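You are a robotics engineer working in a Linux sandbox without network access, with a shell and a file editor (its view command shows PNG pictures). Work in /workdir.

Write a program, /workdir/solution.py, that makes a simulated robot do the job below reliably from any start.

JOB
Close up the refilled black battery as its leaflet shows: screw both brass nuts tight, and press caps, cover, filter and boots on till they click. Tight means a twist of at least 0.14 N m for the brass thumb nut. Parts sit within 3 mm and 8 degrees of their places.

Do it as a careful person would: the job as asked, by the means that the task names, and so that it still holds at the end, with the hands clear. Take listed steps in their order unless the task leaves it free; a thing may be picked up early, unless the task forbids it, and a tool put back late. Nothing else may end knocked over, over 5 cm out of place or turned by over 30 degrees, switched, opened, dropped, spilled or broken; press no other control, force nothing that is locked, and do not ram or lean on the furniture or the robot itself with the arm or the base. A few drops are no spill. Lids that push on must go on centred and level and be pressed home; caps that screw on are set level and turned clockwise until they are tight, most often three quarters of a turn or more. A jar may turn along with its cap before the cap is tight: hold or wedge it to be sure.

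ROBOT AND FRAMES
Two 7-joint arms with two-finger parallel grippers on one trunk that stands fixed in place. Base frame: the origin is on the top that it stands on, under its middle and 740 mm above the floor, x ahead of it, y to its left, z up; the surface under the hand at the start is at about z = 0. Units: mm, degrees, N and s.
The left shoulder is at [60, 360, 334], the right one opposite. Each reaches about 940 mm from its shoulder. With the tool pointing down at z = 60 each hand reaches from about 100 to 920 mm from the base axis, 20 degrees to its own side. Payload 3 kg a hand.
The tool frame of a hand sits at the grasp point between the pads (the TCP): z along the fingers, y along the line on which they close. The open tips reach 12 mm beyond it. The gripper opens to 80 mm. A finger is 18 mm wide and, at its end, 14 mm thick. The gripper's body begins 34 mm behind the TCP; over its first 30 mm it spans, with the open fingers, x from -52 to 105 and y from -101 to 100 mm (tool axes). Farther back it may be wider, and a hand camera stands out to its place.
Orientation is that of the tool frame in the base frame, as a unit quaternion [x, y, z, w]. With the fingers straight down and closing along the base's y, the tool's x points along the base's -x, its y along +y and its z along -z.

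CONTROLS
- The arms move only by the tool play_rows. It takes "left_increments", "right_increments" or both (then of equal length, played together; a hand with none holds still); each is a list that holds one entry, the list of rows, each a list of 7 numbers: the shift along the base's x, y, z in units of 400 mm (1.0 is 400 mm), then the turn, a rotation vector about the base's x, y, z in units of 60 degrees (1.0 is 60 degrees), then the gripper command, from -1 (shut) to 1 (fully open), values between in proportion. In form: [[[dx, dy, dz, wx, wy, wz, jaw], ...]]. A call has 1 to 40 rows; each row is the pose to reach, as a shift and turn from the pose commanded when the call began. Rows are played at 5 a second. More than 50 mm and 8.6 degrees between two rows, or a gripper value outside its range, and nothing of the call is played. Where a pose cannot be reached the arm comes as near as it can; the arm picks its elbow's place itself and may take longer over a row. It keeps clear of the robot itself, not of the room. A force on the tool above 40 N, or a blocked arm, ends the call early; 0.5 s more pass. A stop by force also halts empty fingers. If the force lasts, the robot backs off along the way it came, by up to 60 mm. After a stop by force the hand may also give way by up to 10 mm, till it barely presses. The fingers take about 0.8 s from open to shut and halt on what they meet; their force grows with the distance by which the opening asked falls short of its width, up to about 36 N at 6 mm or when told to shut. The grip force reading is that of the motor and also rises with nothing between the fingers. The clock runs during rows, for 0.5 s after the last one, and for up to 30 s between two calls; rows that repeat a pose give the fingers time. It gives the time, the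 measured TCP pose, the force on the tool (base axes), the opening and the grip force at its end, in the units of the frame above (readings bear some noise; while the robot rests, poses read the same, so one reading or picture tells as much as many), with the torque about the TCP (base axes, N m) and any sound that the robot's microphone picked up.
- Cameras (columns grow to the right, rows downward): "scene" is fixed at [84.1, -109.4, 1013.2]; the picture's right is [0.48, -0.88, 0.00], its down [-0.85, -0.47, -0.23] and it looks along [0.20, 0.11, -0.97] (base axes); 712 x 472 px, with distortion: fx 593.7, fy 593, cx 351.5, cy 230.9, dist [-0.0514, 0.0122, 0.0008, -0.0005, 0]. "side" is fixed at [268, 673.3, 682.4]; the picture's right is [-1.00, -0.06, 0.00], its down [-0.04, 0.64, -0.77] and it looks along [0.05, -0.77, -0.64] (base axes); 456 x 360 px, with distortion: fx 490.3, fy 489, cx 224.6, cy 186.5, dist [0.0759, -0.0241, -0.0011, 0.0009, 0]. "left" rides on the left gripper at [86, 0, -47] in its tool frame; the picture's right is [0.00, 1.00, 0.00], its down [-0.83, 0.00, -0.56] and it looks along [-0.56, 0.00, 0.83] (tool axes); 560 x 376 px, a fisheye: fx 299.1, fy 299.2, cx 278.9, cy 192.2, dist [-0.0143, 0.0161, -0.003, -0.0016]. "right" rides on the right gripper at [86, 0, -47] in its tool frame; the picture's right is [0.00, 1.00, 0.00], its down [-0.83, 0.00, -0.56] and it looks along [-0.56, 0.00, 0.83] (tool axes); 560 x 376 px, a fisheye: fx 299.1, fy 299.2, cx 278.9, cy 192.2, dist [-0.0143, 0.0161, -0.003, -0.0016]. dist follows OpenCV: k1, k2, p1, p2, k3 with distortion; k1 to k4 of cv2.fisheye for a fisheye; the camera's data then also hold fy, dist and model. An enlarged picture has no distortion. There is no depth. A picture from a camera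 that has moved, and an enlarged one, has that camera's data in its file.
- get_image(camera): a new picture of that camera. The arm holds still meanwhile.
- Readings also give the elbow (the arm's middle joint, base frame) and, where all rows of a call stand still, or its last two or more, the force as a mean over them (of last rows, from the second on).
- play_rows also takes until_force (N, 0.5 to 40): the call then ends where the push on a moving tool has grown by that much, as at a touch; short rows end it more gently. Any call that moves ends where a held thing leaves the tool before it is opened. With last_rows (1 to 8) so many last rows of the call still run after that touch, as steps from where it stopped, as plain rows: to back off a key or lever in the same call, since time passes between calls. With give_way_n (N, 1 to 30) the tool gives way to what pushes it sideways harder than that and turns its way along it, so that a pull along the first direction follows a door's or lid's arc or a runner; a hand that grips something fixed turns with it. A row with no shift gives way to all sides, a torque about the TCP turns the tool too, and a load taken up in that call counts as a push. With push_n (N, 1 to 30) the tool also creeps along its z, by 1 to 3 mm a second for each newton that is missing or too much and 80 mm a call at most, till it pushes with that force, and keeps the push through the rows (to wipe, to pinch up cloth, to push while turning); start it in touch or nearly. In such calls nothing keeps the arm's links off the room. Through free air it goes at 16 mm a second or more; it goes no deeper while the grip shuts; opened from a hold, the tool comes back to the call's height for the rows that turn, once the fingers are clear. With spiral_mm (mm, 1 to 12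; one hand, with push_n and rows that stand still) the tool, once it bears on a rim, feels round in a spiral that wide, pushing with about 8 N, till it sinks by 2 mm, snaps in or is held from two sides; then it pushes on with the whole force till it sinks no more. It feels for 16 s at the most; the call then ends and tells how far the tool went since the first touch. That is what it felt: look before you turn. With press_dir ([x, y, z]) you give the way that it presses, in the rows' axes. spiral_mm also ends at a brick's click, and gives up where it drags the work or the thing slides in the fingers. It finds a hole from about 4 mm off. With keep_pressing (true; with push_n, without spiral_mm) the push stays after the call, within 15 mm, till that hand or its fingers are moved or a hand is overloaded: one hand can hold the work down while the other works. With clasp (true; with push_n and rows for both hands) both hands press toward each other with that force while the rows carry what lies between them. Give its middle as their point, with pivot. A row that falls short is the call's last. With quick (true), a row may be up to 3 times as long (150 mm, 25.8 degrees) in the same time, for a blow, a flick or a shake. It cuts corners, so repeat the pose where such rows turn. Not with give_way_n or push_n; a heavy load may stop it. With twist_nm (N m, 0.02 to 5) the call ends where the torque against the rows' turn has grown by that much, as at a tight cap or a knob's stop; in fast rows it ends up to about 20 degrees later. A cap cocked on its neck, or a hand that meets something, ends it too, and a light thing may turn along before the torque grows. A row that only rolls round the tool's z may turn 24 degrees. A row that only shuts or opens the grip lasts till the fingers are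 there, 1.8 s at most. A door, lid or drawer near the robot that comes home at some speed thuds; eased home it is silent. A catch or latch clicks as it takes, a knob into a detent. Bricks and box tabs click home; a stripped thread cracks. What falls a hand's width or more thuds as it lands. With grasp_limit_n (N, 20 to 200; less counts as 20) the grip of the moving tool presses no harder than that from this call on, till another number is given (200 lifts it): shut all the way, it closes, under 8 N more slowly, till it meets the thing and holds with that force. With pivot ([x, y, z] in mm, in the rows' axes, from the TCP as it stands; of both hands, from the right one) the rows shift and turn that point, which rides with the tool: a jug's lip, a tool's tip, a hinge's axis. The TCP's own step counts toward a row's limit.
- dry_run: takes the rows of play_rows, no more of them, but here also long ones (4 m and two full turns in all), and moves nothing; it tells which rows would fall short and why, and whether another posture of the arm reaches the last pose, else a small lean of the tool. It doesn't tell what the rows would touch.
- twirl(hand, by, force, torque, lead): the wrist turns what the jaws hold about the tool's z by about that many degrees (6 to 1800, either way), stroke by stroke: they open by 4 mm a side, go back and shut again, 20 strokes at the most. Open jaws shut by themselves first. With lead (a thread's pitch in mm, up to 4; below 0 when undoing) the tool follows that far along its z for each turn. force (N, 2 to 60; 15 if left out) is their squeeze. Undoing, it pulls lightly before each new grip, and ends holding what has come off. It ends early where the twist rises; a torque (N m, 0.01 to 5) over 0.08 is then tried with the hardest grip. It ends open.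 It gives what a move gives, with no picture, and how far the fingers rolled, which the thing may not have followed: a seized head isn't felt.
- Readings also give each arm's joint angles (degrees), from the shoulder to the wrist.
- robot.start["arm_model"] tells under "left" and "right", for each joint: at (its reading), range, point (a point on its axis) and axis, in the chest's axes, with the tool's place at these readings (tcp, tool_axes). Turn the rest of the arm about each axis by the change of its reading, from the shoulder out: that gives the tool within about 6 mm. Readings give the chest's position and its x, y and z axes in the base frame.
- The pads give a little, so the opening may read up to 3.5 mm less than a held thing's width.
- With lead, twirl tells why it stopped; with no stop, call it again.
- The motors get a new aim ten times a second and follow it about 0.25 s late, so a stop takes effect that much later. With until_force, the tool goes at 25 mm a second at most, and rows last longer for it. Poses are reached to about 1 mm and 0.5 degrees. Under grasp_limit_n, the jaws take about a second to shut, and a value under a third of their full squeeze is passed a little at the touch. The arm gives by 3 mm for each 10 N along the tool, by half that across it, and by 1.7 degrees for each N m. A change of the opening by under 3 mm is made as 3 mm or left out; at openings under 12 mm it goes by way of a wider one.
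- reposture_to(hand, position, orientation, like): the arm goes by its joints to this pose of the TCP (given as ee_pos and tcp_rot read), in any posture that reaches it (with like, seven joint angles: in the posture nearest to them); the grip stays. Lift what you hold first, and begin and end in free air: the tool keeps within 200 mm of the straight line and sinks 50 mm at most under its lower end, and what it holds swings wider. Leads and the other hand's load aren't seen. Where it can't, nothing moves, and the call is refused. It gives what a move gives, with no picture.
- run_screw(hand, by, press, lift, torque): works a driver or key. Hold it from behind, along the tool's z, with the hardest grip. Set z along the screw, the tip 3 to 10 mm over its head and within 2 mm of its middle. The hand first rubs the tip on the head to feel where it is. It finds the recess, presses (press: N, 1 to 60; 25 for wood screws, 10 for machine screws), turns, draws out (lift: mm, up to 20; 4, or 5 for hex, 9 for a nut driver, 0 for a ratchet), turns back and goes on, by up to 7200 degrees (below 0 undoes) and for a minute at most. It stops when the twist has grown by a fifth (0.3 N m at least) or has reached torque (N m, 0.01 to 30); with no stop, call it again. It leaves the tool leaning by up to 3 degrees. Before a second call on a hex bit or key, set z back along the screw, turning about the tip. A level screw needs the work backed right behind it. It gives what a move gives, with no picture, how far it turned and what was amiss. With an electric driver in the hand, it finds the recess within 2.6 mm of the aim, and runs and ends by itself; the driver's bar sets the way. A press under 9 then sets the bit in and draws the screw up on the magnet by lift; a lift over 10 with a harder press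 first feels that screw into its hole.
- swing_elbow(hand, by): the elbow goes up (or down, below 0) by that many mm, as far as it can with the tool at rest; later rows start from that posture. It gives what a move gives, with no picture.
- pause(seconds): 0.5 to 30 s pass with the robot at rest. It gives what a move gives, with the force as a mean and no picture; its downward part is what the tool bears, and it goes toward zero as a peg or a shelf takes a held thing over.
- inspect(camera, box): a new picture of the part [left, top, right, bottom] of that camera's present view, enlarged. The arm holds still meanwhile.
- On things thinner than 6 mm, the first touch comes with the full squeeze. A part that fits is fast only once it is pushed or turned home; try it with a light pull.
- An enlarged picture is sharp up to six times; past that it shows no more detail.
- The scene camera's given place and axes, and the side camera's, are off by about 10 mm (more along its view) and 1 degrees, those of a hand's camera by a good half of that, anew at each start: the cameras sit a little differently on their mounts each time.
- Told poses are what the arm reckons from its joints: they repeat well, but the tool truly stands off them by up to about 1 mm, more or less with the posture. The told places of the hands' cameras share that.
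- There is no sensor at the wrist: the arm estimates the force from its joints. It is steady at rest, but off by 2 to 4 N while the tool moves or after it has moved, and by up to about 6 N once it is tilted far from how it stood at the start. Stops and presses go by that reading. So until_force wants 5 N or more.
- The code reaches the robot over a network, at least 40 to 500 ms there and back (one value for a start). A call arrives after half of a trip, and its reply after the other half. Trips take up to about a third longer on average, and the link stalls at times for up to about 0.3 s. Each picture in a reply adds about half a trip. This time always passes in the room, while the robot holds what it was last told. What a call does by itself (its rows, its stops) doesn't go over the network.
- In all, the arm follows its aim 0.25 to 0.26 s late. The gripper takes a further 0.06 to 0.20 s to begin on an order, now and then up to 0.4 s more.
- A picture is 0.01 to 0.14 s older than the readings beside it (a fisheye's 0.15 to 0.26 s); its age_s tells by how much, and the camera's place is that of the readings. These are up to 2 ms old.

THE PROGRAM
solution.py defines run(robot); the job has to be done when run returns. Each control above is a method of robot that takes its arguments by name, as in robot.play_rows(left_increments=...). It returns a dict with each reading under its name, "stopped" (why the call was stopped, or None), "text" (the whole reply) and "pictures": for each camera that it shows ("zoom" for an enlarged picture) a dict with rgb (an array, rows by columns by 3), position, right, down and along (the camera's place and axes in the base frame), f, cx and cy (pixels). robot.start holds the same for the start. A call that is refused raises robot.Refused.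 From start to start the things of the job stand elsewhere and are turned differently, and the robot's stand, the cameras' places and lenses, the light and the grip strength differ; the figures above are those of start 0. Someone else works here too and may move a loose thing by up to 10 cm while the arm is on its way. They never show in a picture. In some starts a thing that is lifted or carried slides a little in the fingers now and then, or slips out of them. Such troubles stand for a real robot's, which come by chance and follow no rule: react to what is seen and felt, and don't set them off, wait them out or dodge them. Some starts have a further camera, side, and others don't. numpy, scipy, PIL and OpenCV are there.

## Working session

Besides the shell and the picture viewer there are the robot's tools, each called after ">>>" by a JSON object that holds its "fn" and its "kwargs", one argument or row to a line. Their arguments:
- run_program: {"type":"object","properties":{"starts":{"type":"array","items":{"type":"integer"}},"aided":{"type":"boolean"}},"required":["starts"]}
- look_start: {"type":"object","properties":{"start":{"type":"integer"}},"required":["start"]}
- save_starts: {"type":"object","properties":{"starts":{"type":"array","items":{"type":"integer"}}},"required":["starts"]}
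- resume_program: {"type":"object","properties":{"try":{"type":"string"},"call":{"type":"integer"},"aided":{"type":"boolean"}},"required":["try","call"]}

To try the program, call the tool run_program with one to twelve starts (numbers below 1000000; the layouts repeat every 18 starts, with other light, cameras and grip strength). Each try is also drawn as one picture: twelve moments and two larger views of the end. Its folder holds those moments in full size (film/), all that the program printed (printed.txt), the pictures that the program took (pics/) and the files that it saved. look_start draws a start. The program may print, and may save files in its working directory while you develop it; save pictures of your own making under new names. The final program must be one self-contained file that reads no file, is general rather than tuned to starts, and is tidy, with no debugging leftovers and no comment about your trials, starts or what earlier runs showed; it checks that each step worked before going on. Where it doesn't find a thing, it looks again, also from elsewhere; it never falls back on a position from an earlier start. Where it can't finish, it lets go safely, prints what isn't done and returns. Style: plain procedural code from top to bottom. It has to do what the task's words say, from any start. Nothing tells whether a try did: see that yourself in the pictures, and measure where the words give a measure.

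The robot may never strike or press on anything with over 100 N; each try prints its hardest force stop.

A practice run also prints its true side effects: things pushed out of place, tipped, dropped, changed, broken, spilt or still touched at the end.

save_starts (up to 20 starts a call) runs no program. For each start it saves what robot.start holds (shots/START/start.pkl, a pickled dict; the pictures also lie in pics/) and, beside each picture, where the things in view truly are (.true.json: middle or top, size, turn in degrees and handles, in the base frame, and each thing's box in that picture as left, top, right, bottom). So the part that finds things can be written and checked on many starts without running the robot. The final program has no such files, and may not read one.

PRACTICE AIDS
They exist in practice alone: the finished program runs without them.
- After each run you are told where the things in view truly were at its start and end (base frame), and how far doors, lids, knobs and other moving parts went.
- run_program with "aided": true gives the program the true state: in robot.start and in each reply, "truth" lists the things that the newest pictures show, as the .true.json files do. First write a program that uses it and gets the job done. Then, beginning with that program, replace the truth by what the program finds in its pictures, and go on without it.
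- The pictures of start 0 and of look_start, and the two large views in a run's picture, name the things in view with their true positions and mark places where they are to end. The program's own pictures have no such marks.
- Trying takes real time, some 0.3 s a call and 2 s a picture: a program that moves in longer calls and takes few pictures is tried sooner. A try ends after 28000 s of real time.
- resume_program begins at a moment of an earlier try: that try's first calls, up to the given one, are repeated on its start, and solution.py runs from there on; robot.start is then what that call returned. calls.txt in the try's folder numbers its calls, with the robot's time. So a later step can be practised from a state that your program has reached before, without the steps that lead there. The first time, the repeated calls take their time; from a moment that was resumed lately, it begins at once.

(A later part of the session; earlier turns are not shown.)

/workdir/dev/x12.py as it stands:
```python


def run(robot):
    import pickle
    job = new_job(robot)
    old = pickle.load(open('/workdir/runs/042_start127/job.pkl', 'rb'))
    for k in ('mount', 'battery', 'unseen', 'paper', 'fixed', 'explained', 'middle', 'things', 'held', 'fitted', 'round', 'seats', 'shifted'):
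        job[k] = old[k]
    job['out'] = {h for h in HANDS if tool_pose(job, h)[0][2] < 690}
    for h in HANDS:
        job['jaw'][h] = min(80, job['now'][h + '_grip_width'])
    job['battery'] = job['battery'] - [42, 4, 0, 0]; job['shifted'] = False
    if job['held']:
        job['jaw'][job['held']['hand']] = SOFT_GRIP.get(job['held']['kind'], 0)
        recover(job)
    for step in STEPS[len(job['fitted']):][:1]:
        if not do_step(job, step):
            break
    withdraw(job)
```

```bash
cd /workdir && ls src dev runs | head -150 && wc -l src/*.py && cat sum.sh tr.sh f.sh build.sh dev/mk.sh
```

```text
dev:
ba.py
c1.py
c2.py
c3.py
c4.py
c5.py
c6.py
c7.py
c8.py
c9.py
e1.py
e2.py
e3.py
e4.py
e5.py
e6.py
ed.py
g1.py
g2.py
g3.py
g4.py
geo.py
h1.py
h2.py
he0.npy
he0b.npy
hooks.py
jm.py
kin.py
lib0.py
lib1.py
load.py
mk.sh
mounts.pkl
rv.py
s1.py
s2.py
s3.py
s4.py
s5.py
s6.py
s7.py
s8.py
slides.py
src_bak7
src_bak8
src_bak9
t1.py
t10.py
t11.py
t12.py
t13.py
t14.py
t15.py
t16.py
t2.py
t3.py
t4.py
t5.py
t6.py
t7.py
t8.py
t9.py
u1.py
u2.py
u3.py
u4.py
u5.py
u6.py
u7.py
v3.py
v4.py
v5.py
views0.pkl
views1.pkl
views10.pkl
views11.pkl
views2.pkl
views3.pkl
views4.pkl
views5.pkl
views6.pkl
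views7.pkl
views8.pkl
views9.pkl
x1.py
x10.py
x11.py
x12.py
x2.py
x3.py
x4.py
x5.py
x6.py
x7.py
x8.py
x9.py

runs:
002_start13
003_start0
004_start0
005_start0
006_start0
007_start0
008_start0
008_start1
008_start10
008_start11
008_start2
008_start3
008_start4
008_start5
008_start6
008_start7
008_start8
008_start9
009_start14
009_start6
010_start14
010_start6
011_start12
011_start6
012_start12
012_start14
012_start5
012_start9
013_start12
013_start5
013_start6
014_start5
015_start5
016_start18
016_start19
016_start20
016_start21
016_start22
016_start25
016_start26
016_start28
016_start29
016_start31
016_start33
016_start34
017_start2
017_start7
017_start8
018_start12
018_start32
   46 src/00_head.py
  163 src/10_camera.py
   30 src/15_fingers.py
   82 src/20_battery.py
  217 src/25_parts.py
  213 src/30_room.py
  322 src/40_move.py
  195 src/50_look.py
  374 src/60_pick.py
  242 src/70_fit.py
  117 src/80_run.py
 2001 total
#!/bin/bash
# sum.sh RUN : oddities in the traces
for r in runs/$1*; do echo "$(basename $r): leant $(grep -c 'leant on' $r/trace.txt) limit $(grep -c 'passed its limit' $r/trace.txt) swing $(grep -c swing_elbow $r/trace.txt) refused $(grep -c REFUSED $r/trace.txt) thud $(grep -c 'thud' $r/trace.txt) $(grep '^cpu' $r/trace.txt | cut -c1-8)"; done
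#!/bin/sh
# tr.sh run from to
awk -v a=${2:-0} -v b=${3:-99999} '{if ($1 ~ /^[0-9]+$/) n=$1; if (n>=a && n<=b) print}' runs/$1*/trace.txt | sed -e 's/ (the readings are from after the stop); the commanded pose is now the measured one//' -e 's/ (right hand)//;s/ (left hand)//;s/the force on the tool passed its limit at 40 N/LIMIT/;s/stopped in row/row/;s/<_run_module_as_main//;s/, /,/g' | cut -c1-${4:-170}
#!/bin/bash
# f.sh run pattern before after width
n=$(grep -n -m1 -E "$2" runs/$1/trace.txt | cut -d: -f1); echo "=== $1"; sed -n "$((n-$3)),$((n+$4))p" runs/$1/trace.txt | sed -e 's/ (the readings are from after the stop)//;s/; the commanded pose is now the measured one//' -e 's/ (right hand)//;s/ (left hand)//;s/, /,/g' -e 's/Tz [-0-9.]* //' -e 's/the arm would //;s/another posture of the arm reaches the last pose/OTHERPOSTURE/;s/no clear posture reaches the last pose from here/NOPOSTURE/;s/row [0-9,]* (row/(row/;s/the force on the tool passed its limit at/LIMIT/;s/<set_on//;s/<fetch//' | cut -c1-${5:-150}
#!/bin/sh
# sh build.sh -> solution.py with dev hooks; sh build.sh final -> clean
cd /workdir; if [ "$1" = final ]; then cat src/*.py > solution.py; else cat src/*.py $1 dev/hooks.py > solution.py; fi; python3 -m py_compile solution.py
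#!/bin/sh
# mk.sh RUN_startS NSTEPS 'extra python' : resume template that takes over the old job
cat > /workdir/dev/x12.py <<F


def run(robot):
    import pickle
    job = new_job(robot)
    old = pickle.load(open('/workdir/runs/$1/job.pkl', 'rb'))
    for k in ('mount', 'battery', 'unseen', 'paper', 'fixed', 'explained', 'middle', 'things', 'held', 'fitted', 'round', 'seats', 'shifted'):
        job[k] = old[k]
    job['out'] = {h for h in HANDS if tool_pose(job, h)[0][2] < 690}
    for h in HANDS:
        job['jaw'][h] = min(80, job['now'][h + '_grip_width'])
    $3
    if job['held']:
        job['jaw'][job['held']['hand']] = SOFT_GRIP.get(job['held']['kind'], 0)
        recover(job)
    for step in STEPS[len(job['fitted']):][:$2]:
        if not do_step(job, step):
            break
    withdraw(job)
F
sh /workdir/build.sh dev/x12.py
```

```bash
cd /workdir && cat src/00_head.py src/25_parts.py src/30_room.py
```

```text
"""Close up the refilled battery in the leaflet's order: caps, cover, filter, spacers, nuts, boots.

Units are mm, degrees and N. The battery's own frame has x along its length (the red terminal
at -x), y toward the terminal row and z up from the bench.
"""
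import itertools

import cv2
import numpy as np
from scipy import ndimage
from scipy.optimize import least_squares
from scipy.spatial.transform import Rotation

HANDS = {"left": 1, "right": -1}
UP = np.array([0.0, 0.0, 1.0])

# Round parts: radius and height.
ROUND = {"cap": (7.0, 11.0), "filter": (8.0, 18.0), "spacer": (7.0, 9.0), "nut": (9.0, 11.0),
         "black boot": (13.0, 29.0), "red boot": (13.0, 29.0)}
BEVEL = {"cap": 1.0, "filter": 0.8, "spacer": 0.0, "nut": 0.4, "black boot": 1.5, "red boot": 1.5}
BORE = {"spacer": 3.8, "nut": 3.1}
MOUTH = {"cap": 5.4, "black boot": 10.1, "red boot": 10.1}  # radius of the opening in the foot
STEM = {"filter": (5.0, 8.0), "nut": (6.0, 3.0)}  # radius and height of a narrower foot
COVER = (73.5, 22.0, 15.0)  # half length, half width, height

# The battery, in its own frame.
CASE = (75.0, 43.5, 80.0)  # half length, half width, height
NECKS = [((i - 2.5) * 23.5, -18.8) for i in range(6)]
STUDS = [(-61.0, 30.25), (61.0, 30.25)]
VENT = (0.0, 31.3)
RIBS = 84.0  # the level of the ribs beside the necks

# The leaflet's steps: the part, its place, the level of its foot when home, and the level at which it enters.
STEPS = ([("cap", neck, 80.0, 87.0) for neck in NECKS]
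         + [("cover", (0.0, -18.8), 80.0, 83.0), ("filter", VENT, 86.0, 94.0)]
         + [("spacer", stud, 93.5, 115.0) for stud in STUDS]
         + [("nut", stud, 102.5, 115.0) for stud in STUDS]
         + [("black boot", STUDS[1], 90.0, 113.5), ("red boot", STUDS[0], 90.0, 113.5)])

TIP = 11.8  # from the TCP to the finger tips
CAMERA = np.array([85.9, 0.0, -46.9])  # its usual seat in the tool frame
CAMERA_LEAN = 34.25  # of its view toward the fingers


class Setback(Exception):
    """A step did not work out."""


# ---------------------------------------------------------------- seeing loose parts on the bench

def against_bench(view):
    """The picture's tones, less those of the green mat."""
    if "tones" not in view:
        tone = np.stack(tones(cv2.GaussianBlur(view["rgb"].astype(np.float32), (0, 0), 1.0)), -1)
        greenish = (tone[..., 1] > 0.04) & (tone[..., 1] < 0.2) & (np.abs(tone[..., 2]) < 0.4) & (tone[..., 0] > 3.9)
        mat = tone[greenish] if greenish.sum() > 200 else tone.reshape(-1, 3)
        mat = mat[mat[:, 0] >= np.percentile(mat[:, 0], 80) - 0.6]
        view["tones"] = tone - np.median(mat, 0)
    return view["tones"]


def disc(radius):
    return cv2.getStructuringElement(cv2.MORPH_ELLIPSE, (2 * round(radius) + 1,) * 2)


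def large_patches(mask, pixels):
    _, labels, stats, _ = cv2.connectedComponentsWithStats(mask.astype(np.uint8), connectivity=4)
    return mask & (stats[:, cv2.CC_STAT_AREA] >= pixels)[labels]


def bench_mask(view):
    """The pixels that show the bare mat or its yellow lines."""
    if "bench" not in view:
        light, green, warm = np.moveaxis(against_bench(view), -1, 0)
        mat = (green > -0.036) & (green < 0.08) & (np.abs(warm) < 0.2) & (light > -0.62)
        yellow = (green > 0.1) & (warm > 0.45) & (light > -0.8)
        _, labels, stats, _ = cv2.connectedComponentsWithStats(yellow.astype(np.uint8))
        scale = view["f"] / view["eye"][2]
        stripe = yellow & (np.hypot(stats[:, 2], stats[:, 3]) > 60 * scale)[labels]
        fringe = ndimage.binary_dilation(stripe, iterations=3) & (green > 0) & (light > -0.62)
        bores = cv2.morphologyEx(light, cv2.MORPH_BLACKHAT, disc(5 * scale)) > 0.35
        filled = cv2.morphologyEx(yellow.astype(np.uint8), cv2.MORPH_CLOSE, disc(5 * scale))
        bores &= cv2.erode(filled, disc(4 * scale)) > 0
        nuts = cv2.dilate(bores.astype(np.uint8), disc(6 * scale)) > 0
        view["bench"] = large_patches(ndimage.binary_opening((mat | stripe | fringe) & ~nuts, iterations=2), 500)
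    return view["bench"]


def cylinder_edges(view, foot, axis, radius, low, high, bevel=0.0):
    """What a camera sees of a cylinder: the rim that faces it, its flanks and the other rim's outline."""
    if (view["eye"] - foot) @ axis < (low + high) / 2:
        axis, low, high = -axis, -high, -low
    side = unit(np.cross(axis, view["eye"] - foot))
    front = np.cross(side, axis)
    graze = np.arccos(min(1.0, radius / max((view["eye"] - foot) @ front, 1e-6)))
    angle = np.linspace(-1, 1, 12) * max(graze, 1.0)
    cos, sin = np.cos(angle), np.sin(angle)
    near_arc = np.stack([radius * cos, radius * sin, 0 * cos, -sin, cos, 0 * cos], 1)
    edges = [ring_edges(0, 0, high, radius - bevel, 24), placed(near_arc, low * UP, np.eye(3))]
    if bevel and unit(view["eye"] - foot) @ axis > 0.77:
        edges.append(placed(near_arc, (high - bevel) * UP, turn("z", 180)))
    edges += [line_edges((radius * cos[end], radius * sin[end], low), (radius * cos[end], radius * sin[end], high), 4)
              for end in (0, -1)]
    return placed(np.vstack(edges), foot, np.stack([front, side, axis], 1))


def part_edges(view, kind, foot, axis=UP):
    radius, height = ROUND[kind]
    facing = unit(view["eye"] - foot) @ axis
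    edges = [cylinder_edges(view, foot, axis, radius, STEM.get(kind, (0, 0))[1], height, BEVEL[kind] * (facing > 0))]
    if (kind in BORE and abs(facing) > 0.3) or (kind in MOUTH and facing < -0.3):
        edges.append(cylinder_edges(view, foot, axis, {**BORE, **MOUTH}[kind], 0.0, height)[:24])
    if kind in STEM and facing < 0.2:
        edges.append(cylinder_edges(view, foot, axis, STEM[kind][0], 0.0, STEM[kind][1])[24 * (facing > 0):])
    return np.vstack(edges)


def resting(thing):
    """The foot and the axis of a round part that stands (lean 0), lies (90) or stands on its head (180)."""
    axis = turn("z", thing.get("heading", 0)) @ turn("y", -thing.get("lean", 0)) @ UP
    middle = np.array([*thing["at"], thing_block(thing)[2] / 2])
    return middle - ROUND[thing["kind"]][1] / 2 * axis, axis


def kinds_of_colour(tone):
    light, green, warm = tone
    if green < -0.25 and warm > 0.4:
        return ["red boot"]
    if warm > 0.45:
        return ["nut"]
    greys = {"cap": light < -0.25, "black boot": light < -0.25, "spacer": light > -0.9, "filter": light > -0.3}
    return [kind for kind, possible in greys.items() if possible]


def ring_tones(view, at, z, radius, count):
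    return sample(against_bench(view), project(view, ring_edges(at[0], at[1], z, radius, count)[:, :3]))


def top_matches(view, kind, at):
    """Whether the top face has this kind's colour, and a bore only if the kind has one."""
    radius, height = ROUND[kind]
    face, middle = (np.median(ring_tones(view, at, height, distance, 16), 0) for distance in (0.76 * radius, 1.3))
    pierced = abs(middle[0] - face[0]) > 0.16
    return kind in kinds_of_colour(face) and pierced == (kind in BORE)


def fit_along(view, edges, directions, spans):
    """Move an edge model along two directions, within the spans, onto the picture's edges: the shift and its score."""
    pixel = np.linalg.norm(view["eye"] - edges[:, :3].mean(0)) / view["f"]
    step = max(max(spans) / 12, pixel)
    blur = max(1.0, 0.6 * step / pixel)
    shifts = lattice(*(np.arange(-span, span + 0.01, step) for span in spans)) @ directions
    shift = best_shift(view, edges, shifts, blur)[0]
    last = np.clip(0.8 / pixel, 2.4, 6.0)
    rest, score = fit_edges(lambda v: [(view, edges + [*(shift + v @ directions), 0, 0, 0])],
                            [0, 0], 5.0, (last + 1.5 * blur, last))
    return shift + rest @ directions, score


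def fit_resting(view, thing, span):
    """The round part, moved to where the picture shows it, with the score of the fit."""
    shift, score = fit_along(view, part_edges(view, thing["kind"], *resting(thing)), np.eye(3)[:2], (span, span))
    thing = {**thing, "at": thing["at"] + shift[:2], "score": score}
    if thing.get("lean") == 90:
        edges = part_edges(view, thing["kind"], *resting(thing)) - [*thing["at"], 0, 0, 0, 0]
        values, score = fit_edges(lambda v: [(view, placed(edges, [*v[:2], 0], turn("z", v[2])))],
                                  [*thing["at"], 0], 10.0, (10, 7, 5))
        thing.update(at=values[:2], heading=thing["heading"] + values[2], score=score)
    return thing


def hollowness(view, thing):
    """From -1 to 1: whether a standing cap or boot, seen from above, shows a bright rim round a darker mouth."""
    if thing["kind"] not in MOUTH or apart(thing["at"], view["eye"]) > 0.7 * view["eye"][2]:
        return 0.0
    (radius, height), mouth = ROUND[thing["kind"]], MOUTH[thing["kind"]]
    rim, within = (ring_tones(view, thing["at"], height, distance, 24)[:, 0]
                   for distance in ((radius + mouth) / 2, 0.85 * mouth))
    return np.clip((np.median(rim - within) - 0.4) / 0.2, -1, 1)


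def all_poses(kind, at, heading=0.0):
    """The ways in which a round part can rest. Only a spacer has two like ends."""
    standing, lying = ((0,), range(-90, 90, 10)) if kind == "spacer" else ((0, 180), range(-180, 180, 10))
    return [{"kind": kind, "at": at, "lean": lean, "heading": heading + turned}
            for lean, turned in [(lean, 0) for lean in standing] + [(90, turned) for turned in lying]]


def best_pose(view, poses, expected):
    """Of several ways in which a part may rest, the one with most edges found and fewest missed."""
    def evidence(fit):
        foot, axis = resting(fit)
        return (len(part_edges(view, fit["kind"], foot, axis)) * (2 * fit["score"] - 1)
                + 5 * axis @ expected - 50 * max(0, hollowness(view, fit) * axis[2]))

    return max((fit_resting(view, pose, 8.0) for pose in poses), key=evidence)


def blobs(view, mask):
    """The small patches of a mask in an enlarged picture: their middles and sides on the bench, and their tones."""
    mask = mask.astype(np.uint8)
    for outline in cv2.findContours(mask, cv2.RETR_LIST, cv2.CHAIN_APPROX_NONE)[0]:
        if len(outline) > 12 and inside(view, outline[:, 0], 3).all() and cv2.contourArea(outline, oriented=True) < 0:
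            middle, sides, _ = cv2.minAreaRect(on_level(view, outline[:, 0], 7)[:, :2].astype(np.float32))
            if min(sides) > 3.5 and max(sides) < 55:
                filled = cv2.drawContours(np.zeros_like(mask), [outline], -1, 1, -1) > 0
                yield np.array(middle), sides, np.median(against_bench(view)[filled], 0)


def find_round_parts(view):
    """Upright parts, and small things of no known upright shape (kind None), in an enlarged picture."""
    found = []
    for middle, sides, tone in blobs(view, ndimage.binary_opening(~bench_mask(view), iterations=2)):
        fits = []
        for kind, (radius, _) in ROUND.items():
            alike = kind in kinds_of_colour(tone) and -5 < min(sides) - 2 * radius < 12
            if alike or (kind in BORE and min(sides) < 28):
                fit = fit_resting(view, {"kind": kind, "at": middle}, 9.0)
                if fit["score"] > 0.6 and top_matches(view, kind, fit["at"]):
                    fits.append(fit)
        if fits:
            found.append(max(fits, key=lambda fit: fit["score"]))
        elif min(sides) > 6:
            found.append({"kind": None, "at": middle, "score": 0.0, "size": max(sides)})
    return found


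def cover_edges(view, foot, rotation):
    """The cover's top edges, and the lower edges of the walls that face the camera."""
    length, width, height = COVER
    x, y, _ = (view["eye"] - foot) @ rotation
    facing = np.repeat([x < -length, y < -width, x > length, y > width], 14)
    return placed(np.vstack([box_edges(0.3 - length, length - 0.3, 0.3 - width, width - 0.3, height - 0.3, 14),
                             box_edges(-length, length, -width, width, 0.3, 14)[facing]]), foot, rotation)


def fit_cover(view, near, heading):
    foot = np.array([near[0], near[1], 0.0])
    edges = cover_edges(view, foot, turn("z", heading))
    span = np.arange(-6, 6.1, 1.0)
    shift = best_shift(view, edges, lattice(span, span, [0]), 2.0)[0]

    def model(values):
        return [(view, placed(edges - [*foot, 0, 0, 0], [*values[:2], 0], turn("z", values[2])))]

    fits = [fit_edges(model, [x, y, 0], 5.0, (8, 5, 3, 2.5)) for x, y, _ in (foot, foot + shift)]
    values, score = max(fits, key=lambda fit: fit[1])
    return {"kind": "cover", "at": values[:2], "heading": heading + values[2], "score": score}


def find_cover(view):
    light, green, warm = np.moveaxis(against_bench(view), -1, 0)
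    slate = ndimage.binary_opening((green < -0.05) & (warm < -0.03) & (light < 0.45), iterations=3)
    slate = cv2.morphologyEx(slate.astype(np.uint8), cv2.MORPH_OPEN, disc(15 * view["f"] / view["eye"][2]))
    found = []
    for outline in cv2.findContours(slate, cv2.RETR_EXTERNAL, cv2.CHAIN_APPROX_SIMPLE)[0]:
        middle, sides, angle = cv2.minAreaRect(on_level(view, outline[:, 0], COVER[2])[:, :2].astype(np.float32))
        if 38 < min(sides) < 54 and 138 < max(sides) < 158:
            cover = fit_cover(view, middle, angle + 90 * (sides[1] > sides[0]))
            around = placed(box_edges(-83, 83, -32, 32, 0, 10), [*cover["at"], 0], turn("z", cover["heading"]))
            if cover["score"] > 0.6 and sample(bench_mask(view), project(view, around[:, :3])).mean() > 0.4:
                found.append(cover)
    return found


# ---------------------------------------------------------------- room for the hand
# A stance is the tool's x, y, z, its heading and its tilt about the line on which the fingers close.
# At heading 0 and tilt 0 the fingers point down and the camera is on the robot's side of them.

MAP_CORNER, MAP_CELLS, CELL = np.array([-240.0, -800.0]), (520, 860), 2.0
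UNSEEN = 280.0  # the height taken for whatever was never seen to be free
HALO = (96, 66)  # half length and width of the ground that the battery hides or shades
MARGINS = {18: 0.0, 10: 1.0, 5: 3.0, 2: 9.0}  # clearance: what it costs to have no more than that

# The trunk and the arms' feet as upright blocks: x, y, half length, half width (0 if round), top.
MAST = (-30, 0, 20, 8, 600)
ROBOT = [(0, 0, 50, 0, 45), (-25, 0, 50, 24, 118), MAST] + [
    block for y in (360, -360) for block in ((55, y, 90, 0, 135), (-15, y, 75, 94, 70), (60, y, 76, 0, 600))]
LEDGE = ((0, -28, 85), (72, 28, 125))  # two corners of the trunk's overhanging plate, which can hide a part

# Points in the tool frame (the knuckle first), and how far the robot keeps each from the arms' first axes.
BULK = np.array([(0, 0, -207, 152), (0, 0, -70, 152), (0, 70, -70, 132), (0, -70, -70, 132), (88, 0, -66, 121)], float)


def attitude(stance):
    return turn("z", stance[3]) @ turn("y", 180 + stance[4])


def shoulder(hand):
    return np.array([60.0, 360.0 * HANDS[hand], 334.0])


def bearing(hand, place):
    return float(np.degrees(np.arctan2(place[1] - shoulder(hand)[1], place[0] - shoulder(hand)[0])))


def wrist_heading(hand, place, heading):
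    """The same heading, counted in the turn that the last joint can reach."""
    middle = bearing(hand, place) - 45 * HANDS[hand]
    return middle + wrap(heading - middle)


def wrist(hand, stance):
    axis = attitude(stance)[:, 2]
    knuckle = stance[:3] - 207 * axis
    inward = shoulder(hand) + 300 * UP - knuckle
    return knuckle + 88 * unit(inward - (inward @ axis) * axis)


def strain(hand, stance):
    """How awkward a stance is for the arm: about 0 if easy, over 25 if out of reach."""
    points = BULK[:, :3] @ attitude(stance).T + stance[:3]
    gap = np.min(np.hypot(points[:, 0] - shoulder("left")[0], np.abs(points[:, 1]) - shoulder("left")[1]) - BULK[:, 3])
    near, far = apart(points[0], shoulder(hand)), np.linalg.norm(wrist(hand, stance) - shoulder(hand))
    twist = abs(stance[3] - bearing(hand, stance) + 45 * HANDS[hand])
    toward_mast = max(0, apart(stance, MAST) - apart(points[0], MAST)) * (apart(points[0], MAST) < 200)
    return (np.interp(near, (235, 262, 360), (30, 6, 0)) + np.interp(far, (620, 700, 725), (0, 6, 30))
            + np.interp(gap, (-25, -2, 0, 25), (30, 8, 3, 0)) + twist / 150 + max(0, twist - 125) / 8
            + min(toward_mast / 15, 6))


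def box_points(xs, ys, zs, step=6.0):
    points = lattice(*(np.linspace(low, high, int(np.ceil((high - low) / step)) + 1) for low, high in (xs, ys, zs)))
    return points[np.any((points == points.min(0)) | (points == points.max(0)), 1)]


def body_points():
    """Points on the gripper's body, its camera and the last link, in the tool frame."""
    camera = box_points((-13, 13), (-22, 22), (-13, 13)) @ turn("y", -34).T + [88, 0, -66]
    strut = box_points((-32, 32), (-6, 6), (-6, 6)) @ turn("y", -20).T + [55, 0, -83]
    link = [ring_edges(0, 0, z, 46, 28)[:, :3] for z in range(-290, -100, 12)]
    return np.vstack([box_points((-24, 26), (-102, 102), (-106, -34), 7), box_points((-52, -28), (-18, 18), (-84, -45)),
                      box_points((-32, 32), (-102, 102), (-152, -106), 12), camera, strut, *link])


BODY = body_points()
WRIST = 72 * unit(box_points((-1, 1), (-1, 1), (-1, 1), 0.4))


def finger_points(opening):
    one = np.vstack([box_points((-9, 9), (0, 14.3), (-6, TIP), 3.6), box_points((-11, 11), (8, 27), (-34, -16))])
    one = one + [0, opening / 2, 0]
    return np.vstack([one, one * [1, -1, 1]])


def hand_points(hand, stance, fingers):
    return np.vstack([np.vstack([fingers, BODY]) @ attitude(stance).T + stance[:3], WRIST + wrist(hand, stance)])


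def map_cells(points):
    return (np.asarray(points, float)[..., 1::-1] - MAP_CORNER[::-1]) / CELL


def footprint(at, heading, length, width):
    """The map's cells under a block, or under a disc if its width is 0."""
    outline = (np.array([(-1, -1, 0), (1, -1, 0), (1, 1, 0), (-1, 1, 0)]) * [length, width, 0] if width
               else ring_edges(0, 0, 0, length, 16)[:, :3])
    cells = map_cells(outline @ turn("z", heading).T + [at[0], at[1], 0])
    return cv2.fillConvexPoly(np.zeros(MAP_CELLS, np.uint8), np.rint(16 * cells).astype(np.int32), 1, shift=4) > 0


def thing_block(thing):
    """Half length, half width (0 if round) and height of a thing as it rests."""
    if thing["kind"] == "cover":
        return COVER
    radius, height = ROUND.get(thing["kind"]) or (thing["size"] / 2, min(thing["size"], 30))
    return (height / 2, radius, 2 * radius) if thing.get("lean") == 90 else (radius, 0, height)


def plain_bench(view):
    """The bench's pixels, without the mottled things that merely have its colour."""
    light, green, warm = np.moveaxis(against_bench(view), -1, 0)
    grain = np.abs(light - cv2.GaussianBlur(light, (0, 0), 2.5))
    smooth = grain < max(0.028, 5 * np.median(grain))
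    lines = ndimage.binary_dilation((green > 0.07) & (warm > 0.3), iterations=4)
    plain = large_patches(cv2.erode((bench_mask(view) & (smooth | lines)).astype(np.uint8), disc(6)) > 0, 600)
    if view.get("model") == "fisheye":
        plain &= light > -0.42
    return (cv2.dilate(plain.astype(np.uint8), disc(9)) > 0) & ndimage.binary_erosion(bench_mask(view))


def carve(job, view):
    """Space through which the bench is seen in two pictures is free."""
    bench = plain_bench(view)
    kept = []
    for points in np.array_split(job["unseen"], 1 + len(job["unseen"]) // 50000):
        pixels = project(view, points[:, :3])
        points[:, 3] += inside(view, pixels) & sample(bench, pixels)
        kept.append(points[points[:, 3] < 2])
    job["unseen"], job["fixed"] = np.vstack(kept), None
    pixels = project(view, job["ground"])
    light, green, warm = sample(against_bench(view), pixels).T
    job["paper"] += np.where((light > -0.35) & (green < -0.036) & (np.abs(warm) < 0.25), 1, -0.5) * inside(view, pixels)


def run_sums(values, mask):
    """For each cell, the sum of the values along x for as long as the mask has lasted."""
    total = np.cumsum(values, 0)
    return total - np.maximum.accumulate(total * ~mask, 0)


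def leaflet_heights(taken, white):
    """Leaflets are wide white sheets at the back that lean away from the robot. Gives 0 where there is none."""
    taken = ndimage.binary_closing(taken, np.ones((5, 1)), border_value=1)
    depth, rest = (2 * CELL * run_sums(taken[::way], taken[::way])[::way] for way in (1, -1))
    front = (depth + rest > 130) & (depth < 70) & ~np.logical_and.accumulate(taken, 0)
    whiteness = ndimage.uniform_filter(np.where(white, 1.0, -1.0) * front, (35, 50))
    front &= ndimage.maximum_filter(whiteness, (1, 50)) > 0.08
    hem = taken & (depth <= 16)
    ends = hem & ndimage.maximum_filter(white, (5, 3)) & ndimage.maximum_filter(front & hem, (7, 51))
    sheets = run_sums(ndimage.binary_propagation(front, mask=front | ends), taken) > 0
    return np.minimum(UNSEEN, 2.0 * ndimage.maximum_filter(depth * sheets, (1, 7))) * sheets


def fixed_heights(job):
    """The height of what stands on the bench, from the space not seen to be free."""
    if job["fixed"] is None:
        solid = np.zeros((MAP_CELLS[0] // 2, MAP_CELLS[1] // 2, int(UNSEEN / 10) + 1), bool)
        solid[tuple(((job["unseen"][:, :3] - [*MAP_CORNER, 0]) // [2 * CELL, 2 * CELL, 10]).astype(int).T)] = True
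        heights = 10.0 * np.argmin(solid, 2)
        heights *= large_patches(heights > 0, 12)
        leaflets = leaflet_heights(heights > 0, job["paper"].reshape(heights.shape) > 0)
        heights = np.where(leaflets > 0, leaflets, ndimage.maximum_filter(heights * (leaflets == 0), 3))
        job["fixed"] = np.kron(heights, np.ones((2, 2))).astype(np.float32)
    return job["fixed"]


def height_map(job, without=()):
    """Heights of everything on the bench except the given things."""
    heights = fixed_heights(job).copy()
    pose = job["battery"]
    blocks = [(thing["at"], thing.get("heading", 0), *thing_block(thing), not any(thing is other for other in without))
              for thing in job["things"]]
    blocks += [((x, y), 0, *size, True) for x, y, *size in ROBOT]
    if pose is not None:
        job["explained"] |= footprint(pose, pose[3], *HALO)
        blocks += [(on_battery(pose, (x, y, 0)), pose[3], *size, True) for x, y, *size in battery_blocks(job["fitted"])]
    for thing in job["things"]:
        length, width, _ = thing_block(thing)
        if thing["kind"]:
            job["explained"] |= footprint(thing["at"], thing.get("heading", 0), length + 13, width and width + 13)
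    heights[job["explained"]] = 0
    for at, heading, length, width, top, counted in blocks:
        if counted:
            heights = np.maximum(heights, footprint(at, heading, length - 0.5, width and width - 0.5) * np.float32(top))
    return heights


def padded(heights, margin):
    grown = cv2.dilate(heights, disc(margin / CELL))
    return grown + (grown > 0) * np.float32(margin / 2)


def padded_maps(heights):
    return {margin: padded(heights, margin) for margin in MARGINS}


def overlap(heights, points):
    """How far the points would have to rise to be clear."""
    return float(np.max(sample(heights, map_cells(points)) - points[:, 2]))


def in_sight(heights, stance, point):
    """Whether a point is in the view of the hand's camera, with nothing between them."""
    across, _, along = (np.array(point) - stance[:3]) @ attitude(stance) - CAMERA
    line = np.linspace(point, stance[:3] + attitude(stance) @ (CAMERA + 8 * UP), 30)[5:]
    return (abs(np.degrees(np.arctan2(-across, along)) - CAMERA_LEAN) < 28
            and overlap(heights, line) <= 0 and not np.all((line > LEDGE[0]) & (line < LEDGE[1]), 1).any())


def crowding(maps, hand, stance, fingers):
    """The cost of the hand's clearance in a stance; infinite if it has none."""
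    points = hand_points(hand, stance, fingers)
    if points[len(fingers):, 2].min() < 2.5:
        return np.inf
    return next((cost for margin, cost in MARGINS.items() if overlap(maps[margin], points) <= 0), np.inf)
```

```bash
cd /workdir && cat src/50_look.py src/80_run.py
```

```text
# ---------------------------------------------------------------- looking

def look(job, hand, box=None):
    """A picture from a hand's camera: all of its view, or the given box enlarged.

    The camera's place is counted from its usual seat on the hand, wherever the robot reckons it to be.
    """
    if box is None:
        picture = command(job, "get_image", camera=hand)["pictures"][hand]
    else:
        picture = command(job, "inspect", camera=hand, box=[int(value) for value in box])["pictures"]["zoom"]
    position, rotation = tool_pose(job, hand)
    job["seats"][hand].append((picture["position"] - position) @ rotation)
    usual = picture["position"] + rotation @ (CAMERA - np.median(job["seats"][hand], 0))
    return mounted({**picture, "position": usual}, job["mount"].get(hand, np.zeros(6)))


def look_at(job, hand, point, radius):
    """An enlarged picture of what lies within a radius of a point."""
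    lens = from_tool(mounted(job["lens"][hand], job["mount"].get(hand, np.zeros(6))))
    position, rotation = tool_pose(job, hand)
    local = (np.asarray(point, float) - position) @ rotation
    size = np.array(lens["rgb"].shape[1::-1])
    half = min(lens["f"] * np.arctan2(radius, np.linalg.norm(local - lens["eye"])), 0.42 * size[1])
    middle = np.clip(project(lens, local), half, size - half)
    return look(job, hand, [*(middle - half), *(middle + half)])


def calibrate(job, hand):
    """Learn how the hand's camera sits on its mount."""
    set_jaw(job, hand, 80)
    position, rotation = tool_pose(job, hand)
    close_ups = [look_at(job, hand, position + rotation @ (4, 48 * side, 0), 28) for side in (-1, 1)]
    mount, score = fit_mount(look(job, hand), close_ups)
    if score > 0.7:
        job["mount"][hand] = mount


def note_battery(job, view):
    """Update the battery's pose if this picture shows it."""
    known = [job["battery"]] if job["battery"] is not None else []
    for guess in itertools.chain(known, battery_guesses(view)):
        edges = open_battery_edges(view, guess, job["fitted"])
        pixels = project(view, on_battery(guess, edges[:, :3]))
        edges = edges[inside(view, pixels, 8) & ~sample(hand_shadow(job, view), pixels)]
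        if len(edges) >= 50:
            pose, score = fit_battery(view, guess, edges)
            if score > 0.55 and abs(pose[2]) < 8:
                job["battery"] = pose
                return True
    return False


def hand_shadow(job, view):
    """The pixels that the fingers and what they hold may hide."""
    shadow = np.zeros(view["rgb"].shape[:2], np.uint8)
    if job["held"]:
        length, width, height = thing_block(job["held"])
        width = width or length
        part = box_points((-length - 3, length + 3), (-width - 1, width + 1), (-height, 1), 200) + job["held"]["foot"]
        for points in (part, finger_points(2 * width + 3)):
            cv2.fillConvexPoly(shadow, cv2.convexHull(project(from_tool(view), points).astype(np.int32)), 1)
    return shadow > 0


def still_needed(job, kind):
    return sum(step[0] == kind for step in STEPS if step not in job["fitted"])


def missing_kinds(job, things):
    return [kind for kind in ROUND if sum(thing["kind"] == kind for thing in things) < still_needed(job, kind)]


def examine(job, hand, found, kinds):
    """Take a close look at a thing that has newly come to rest: which of these kinds is it, and how does it lie?"""
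    poses = [pose for kind in kinds for pose in all_poses(kind, found["at"])]
    if not poses:
        return found
    view = look_at(job, hand, [*found["at"], 8], 45)
    before = [thing for thing in job["things"] if thing["kind"] in ROUND and apart(thing["at"], found["at"]) < 25]
    best = best_pose(view, poses, resting(before[0])[1] if before else UP)
    around = project(view, ring_edges(*best["at"], 6, ROUND[best["kind"]][0] + ROUND[best["kind"]][1] / 2, 24)[:, :3])
    free = sample(bench_mask(view), around).mean()
    return best if best["score"] > 0.5 and best["score"] + free / 2 > 0.95 else found


def find_strays(job, view):
    """Small things that touch larger ones in the picture: what is left of the patches without all known things."""
    heights, (rows, columns) = padded(height_map(job), 3), np.nonzero(~bench_mask(view))
    mask = ~bench_mask(view)
    for z in range(0, 130, 5):
        mask[rows, columns] &= sample(heights, map_cells(on_level(view, np.stack([columns, rows], 1), z))) <= z
    mask = cv2.morphologyEx(mask.astype(np.uint8), cv2.MORPH_OPEN, disc(2.5 * view["f"] / view["eye"][2]))
    return [{"kind": None, "at": middle} for middle, _, _ in blobs(view, mask)]


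def note_things(job, hand, view):
    """Update the list of loose things from a picture taken from above."""
    def gone(thing):
        pixels = project(view, ring_edges(*thing["at"], 6, 4.5, 8)[:, :3])
        return inside(view, pixels, 8).all() and sample(bench_mask(view), pixels).mean() > 0.7

    things = [thing for thing in job["things"] if not gone(thing)]
    for found in find_round_parts(view) + find_cover(view):
        same = [thing for thing in things
                if apart(thing["at"], found["at"]) < 12 or thing["kind"] == found["kind"] == "cover"]
        others = [thing for thing in things if not any(thing is other for other in same)]
        if job["middle"] is not None and found["kind"] != "cover":
            if any(thing["score"] > 0 and (thing["kind"] == found["kind"] or thing.get("lean"))
                   and apart(thing["at"], found["at"]) < 5 for thing in same):
                continue
            others = [thing for thing in others if thing["score"] > 0 or apart(thing["at"], found["at"]) > 25]
            found = examine(job, hand, found, missing_kinds(job, others) or {found["kind"]} - {None})
        found["score"] -= 0.3 * apart(found["at"], view["eye"]) / view["eye"][2]
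        if all(thing["round"] < job["round"] or thing["score"] < found["score"] for thing in same):
            things = others + [{**found, "round": job["round"]}]
    job["things"] = things
    for stray in find_strays(job, view) if job["middle"] is not None and missing_kinds(job, things) else ():
        found = examine(job, hand, stray, missing_kinds(job, things))
        if found["kind"] and all(apart(thing["at"], found["at"]) > 10 for thing in things):
            things.append({**found, "round": job["round"]})


def look_down(job, place, height=480.0, hands=tuple(HANDS), aside=(0, 0), mapping=False):
    """Look at a place on the bench, from straight above or from aside, and note what is there."""
    options, below = [], np.add(place[:2], aside)
    for hand, swing, tilt in itertools.product(hands, (0, -40, 40, -80, 80), (34, 15, 50, 65)):
        stance = np.array([0, 0, 0, 0.6 * bearing(hand, below) + swing, tilt], float)
        stance[:3] = [*below, 0] - attitude(stance) @ (CAMERA + turn("y", -CAMERA_LEAN) @ (0, 0, height))
        stance[:3] = min(stance[0], 520), np.clip(stance[1], -560, 680), max(stance[2], UNSEEN + 50)
        options.append((strain(hand, stance) + abs(tilt - 34) / 6 + abs(swing) / 40, hand, [stance]))
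    chosen = go_first_reachable(job, options, 8)
    if chosen:
        hand = chosen[1]
        if hand not in job["mount"]:
            calibrate(job, hand)
        if job["jaw"][hand] < 80 and not job["held"]:
            set_jaw(job, hand, 80)
        if hand in job["mount"]:
            view = look_at(job, hand, [*place[:2], 0], 0.4 * height)
            if mapping:
                carve(job, look(job, hand))
                carve(job, view)
            note_battery(job, view)
            note_things(job, hand, view)


def look_again(job, place):
    job["round"] += 1
    look_down(job, place, 420)


def study(job, thing):
    """Look round a thing from all sides, to learn how much room there is. Gives False if that was done before."""
    if any(apart(place, thing["at"]) < 60 for place in job["studied"]):
        return False
    job["studied"].append(thing["at"])
    for aside in ((-210, 0), (-110, 0), (0, -130), (0, 0), (0, 130), (110, 0)):
        look_down(job, thing["at"], 400, aside=aside, mapping=True)
    return True


def survey(job):
    """Look over the whole work place, each hand on its own side."""
    job["round"] += 1
    for hand in sorted(HANDS, key=lambda hand: hand not in job["out"]):
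        for x, y in ((280, 290), (440, 300), (440, 70), (270, 60), (115, -125)):
            look_down(job, (x, y * HANDS[hand]), hands=[hand], mapping=True)


def loose(job, kind):
    """The parts of a kind that lie among this job's things, or have rolled to where the bench was bare before."""
    def distance(thing):
        return apart(thing["at"], job["middle"])

    def rolled(thing):
        return "lean" in thing and not sample(fixed_heights(job), map_cells(thing["at"]))

    ours = [thing for thing in job["things"] if thing["kind"] == kind and (distance(thing) < 470 or rolled(thing))]
    return sorted(ours, key=distance)[:still_needed(job, kind)]


def search(job, found):
    """Look at one place after another until found() holds: near the last trouble first, from above, then from aside."""
    job["round"] += 1
    start = job["middle"] if job["lost near"] is None else job["lost near"]
    places = sorted(lattice((110, 280, 440), (-480, -300, -100, 100, 300, 520)), key=lambda place: apart(place, start))
    looks = [(start, 0)] + 3 * [(start, 150)] + [(place, aside) for aside in (0, 150) for place in places]
    for count, (place, aside) in enumerate(looks):
        if found():
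            break
        look_down(job, place, aside=aside * turn("z", 120 * count + 50 * job["round"])[:2, 0])
    return found()


# ---------------------------------------------------------------- the job

def new_job(robot):
    """All that the program knows of the robot, the bench and the work so far."""
    xs, ys = (corner + 1 + 2 * CELL * np.arange(cells // 2) for corner, cells in zip(MAP_CORNER, MAP_CELLS))
    ground = lattice(xs, ys, [0])
    space = lattice(xs, ys, np.arange(2, UNSEEN, 10), [0]).astype(np.int16)
    behind = footprint((-120, 0), 0, 120, 800)
    job = {
        "robot": robot,
        "now": dict(robot.start),  # the latest readings
        "clicks": 0,  # heard so far
        "jaw": {hand: 80.0 for hand in HANDS},  # the openings asked for
        "out": set(HANDS),  # the arms that are not parked
        "seats": {hand: [] for hand in HANDS},  # the told places of the hands' cameras, in the tool frame
        "mount": {},  # the errors of their mounts
        "battery": None,  # its pose
        "shifted": False,  # whether it has been pushed aside
        "things": [],  # what lies loose on the bench
        "middle": None,  # of the job's parts
        "round": 0,  # of looking: what is seen later replaces what was seen earlier
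        "studied": [],  # places looked at from all sides
        "ground": ground,  # points on the bench
        "paper": np.zeros(len(ground)),  # how white each of them looked
        "unseen": space,  # points above the bench that may be taken, each with how often it seemed free
        "fixed": None,  # the heights that follow from these
        "explained": behind,  # the cells in which only known things stand
        "held": None,  # the part in the fingers
        "set on": None,  # the part that is on its place but not yet fast
        "fitted": [],  # the steps done
        "lost near": None,  # where to look first after a setback
        "chosen": [],  # the option last taken
        "doubted": [],  # those that led to setbacks in this step
        "unfit": [],  # hands and tilts that have failed to reach this step's part or place
        "takers": list(HANDS),  # the hands that are to fit this step's part
        "used spots": [],  # where parts have been put down in this step
    }
    for x, y, length, width, _ in ROBOT:
        job["explained"] |= footprint((x, y), 0, length + 28, width and width + 28)
    job["aim"] = {hand: tool_pose(job, hand)[0] for hand in HANDS}
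    job["lens"] = {hand: look(job, hand) for hand in HANDS}
    return job


def recover(job):
    """After a setback: free the hand, and look at where it happened."""
    for hand in job["out"]:
        if job["held"] and job["held"] is job["set on"]:
            let_go(job)
        rise(job, hand, 170)
    if job["held"]:
        put_down(job)
    if job["lost near"] is not None:
        look_again(job, job["lost near"])


def do_step(job, step):
    clicks = job["clicks"] + (step[0] not in BORE)
    for attempt in range(14):
        try:
            if attempt:
                recover(job)
            fit_part(job, step, clicks)
        except (Setback, job["robot"].Refused) as setback:
            print(f"{step[0]}: {setback}")
            job["doubted"] += job["chosen"]
            continue
        job["fitted"].append(step)
        job.update({"set on": None, "lost near": None, "doubted": [], "unfit": [], "used spots": []})
        return True
    return False


def withdraw(job):
    """Put down what is still held, if need be right below the hand, and take the hands away."""
    for attempt in range(3):
        try:
            if job["held"] and attempt:
                hand = job["held"]["hand"]
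                follow(job, hand, [at_level(stance_of(job, hand), TIP + 2)], 3.0, until_force=8)
                let_go(job)
            elif job["held"]:
                recover(job)
            for hand in list(job["out"]):
                park(job, hand)
            return
        except (Setback, job["robot"].Refused) as setback:
            print(f"withdrawing: {setback}")


def get_bearings(job):
    """Find the battery and the middle of its parts."""
    for _ in range(3):
        try:
            for hand in job["out"]:
                rise(job, hand, 400)
            survey(job)
            parts = [thing["at"] for thing in job["things"] if thing["kind"]]
            if parts:
                job["middle"] = np.median(parts, 0)
                return search(job, lambda: job["battery"] is not None)
        except (Setback, job["robot"].Refused) as setback:
            print(f"looking round: {setback}")
    return False


def run(robot):
    job = new_job(robot)
    if get_bearings(job):
        for step in STEPS:
            if not do_step(job, step):
                break
    withdraw(job)
    missing = [step[0] for step in STEPS if step not in job["fitted"]]
    print("Not done: " + ", ".join(missing) if missing else "The battery is closed up.")
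```

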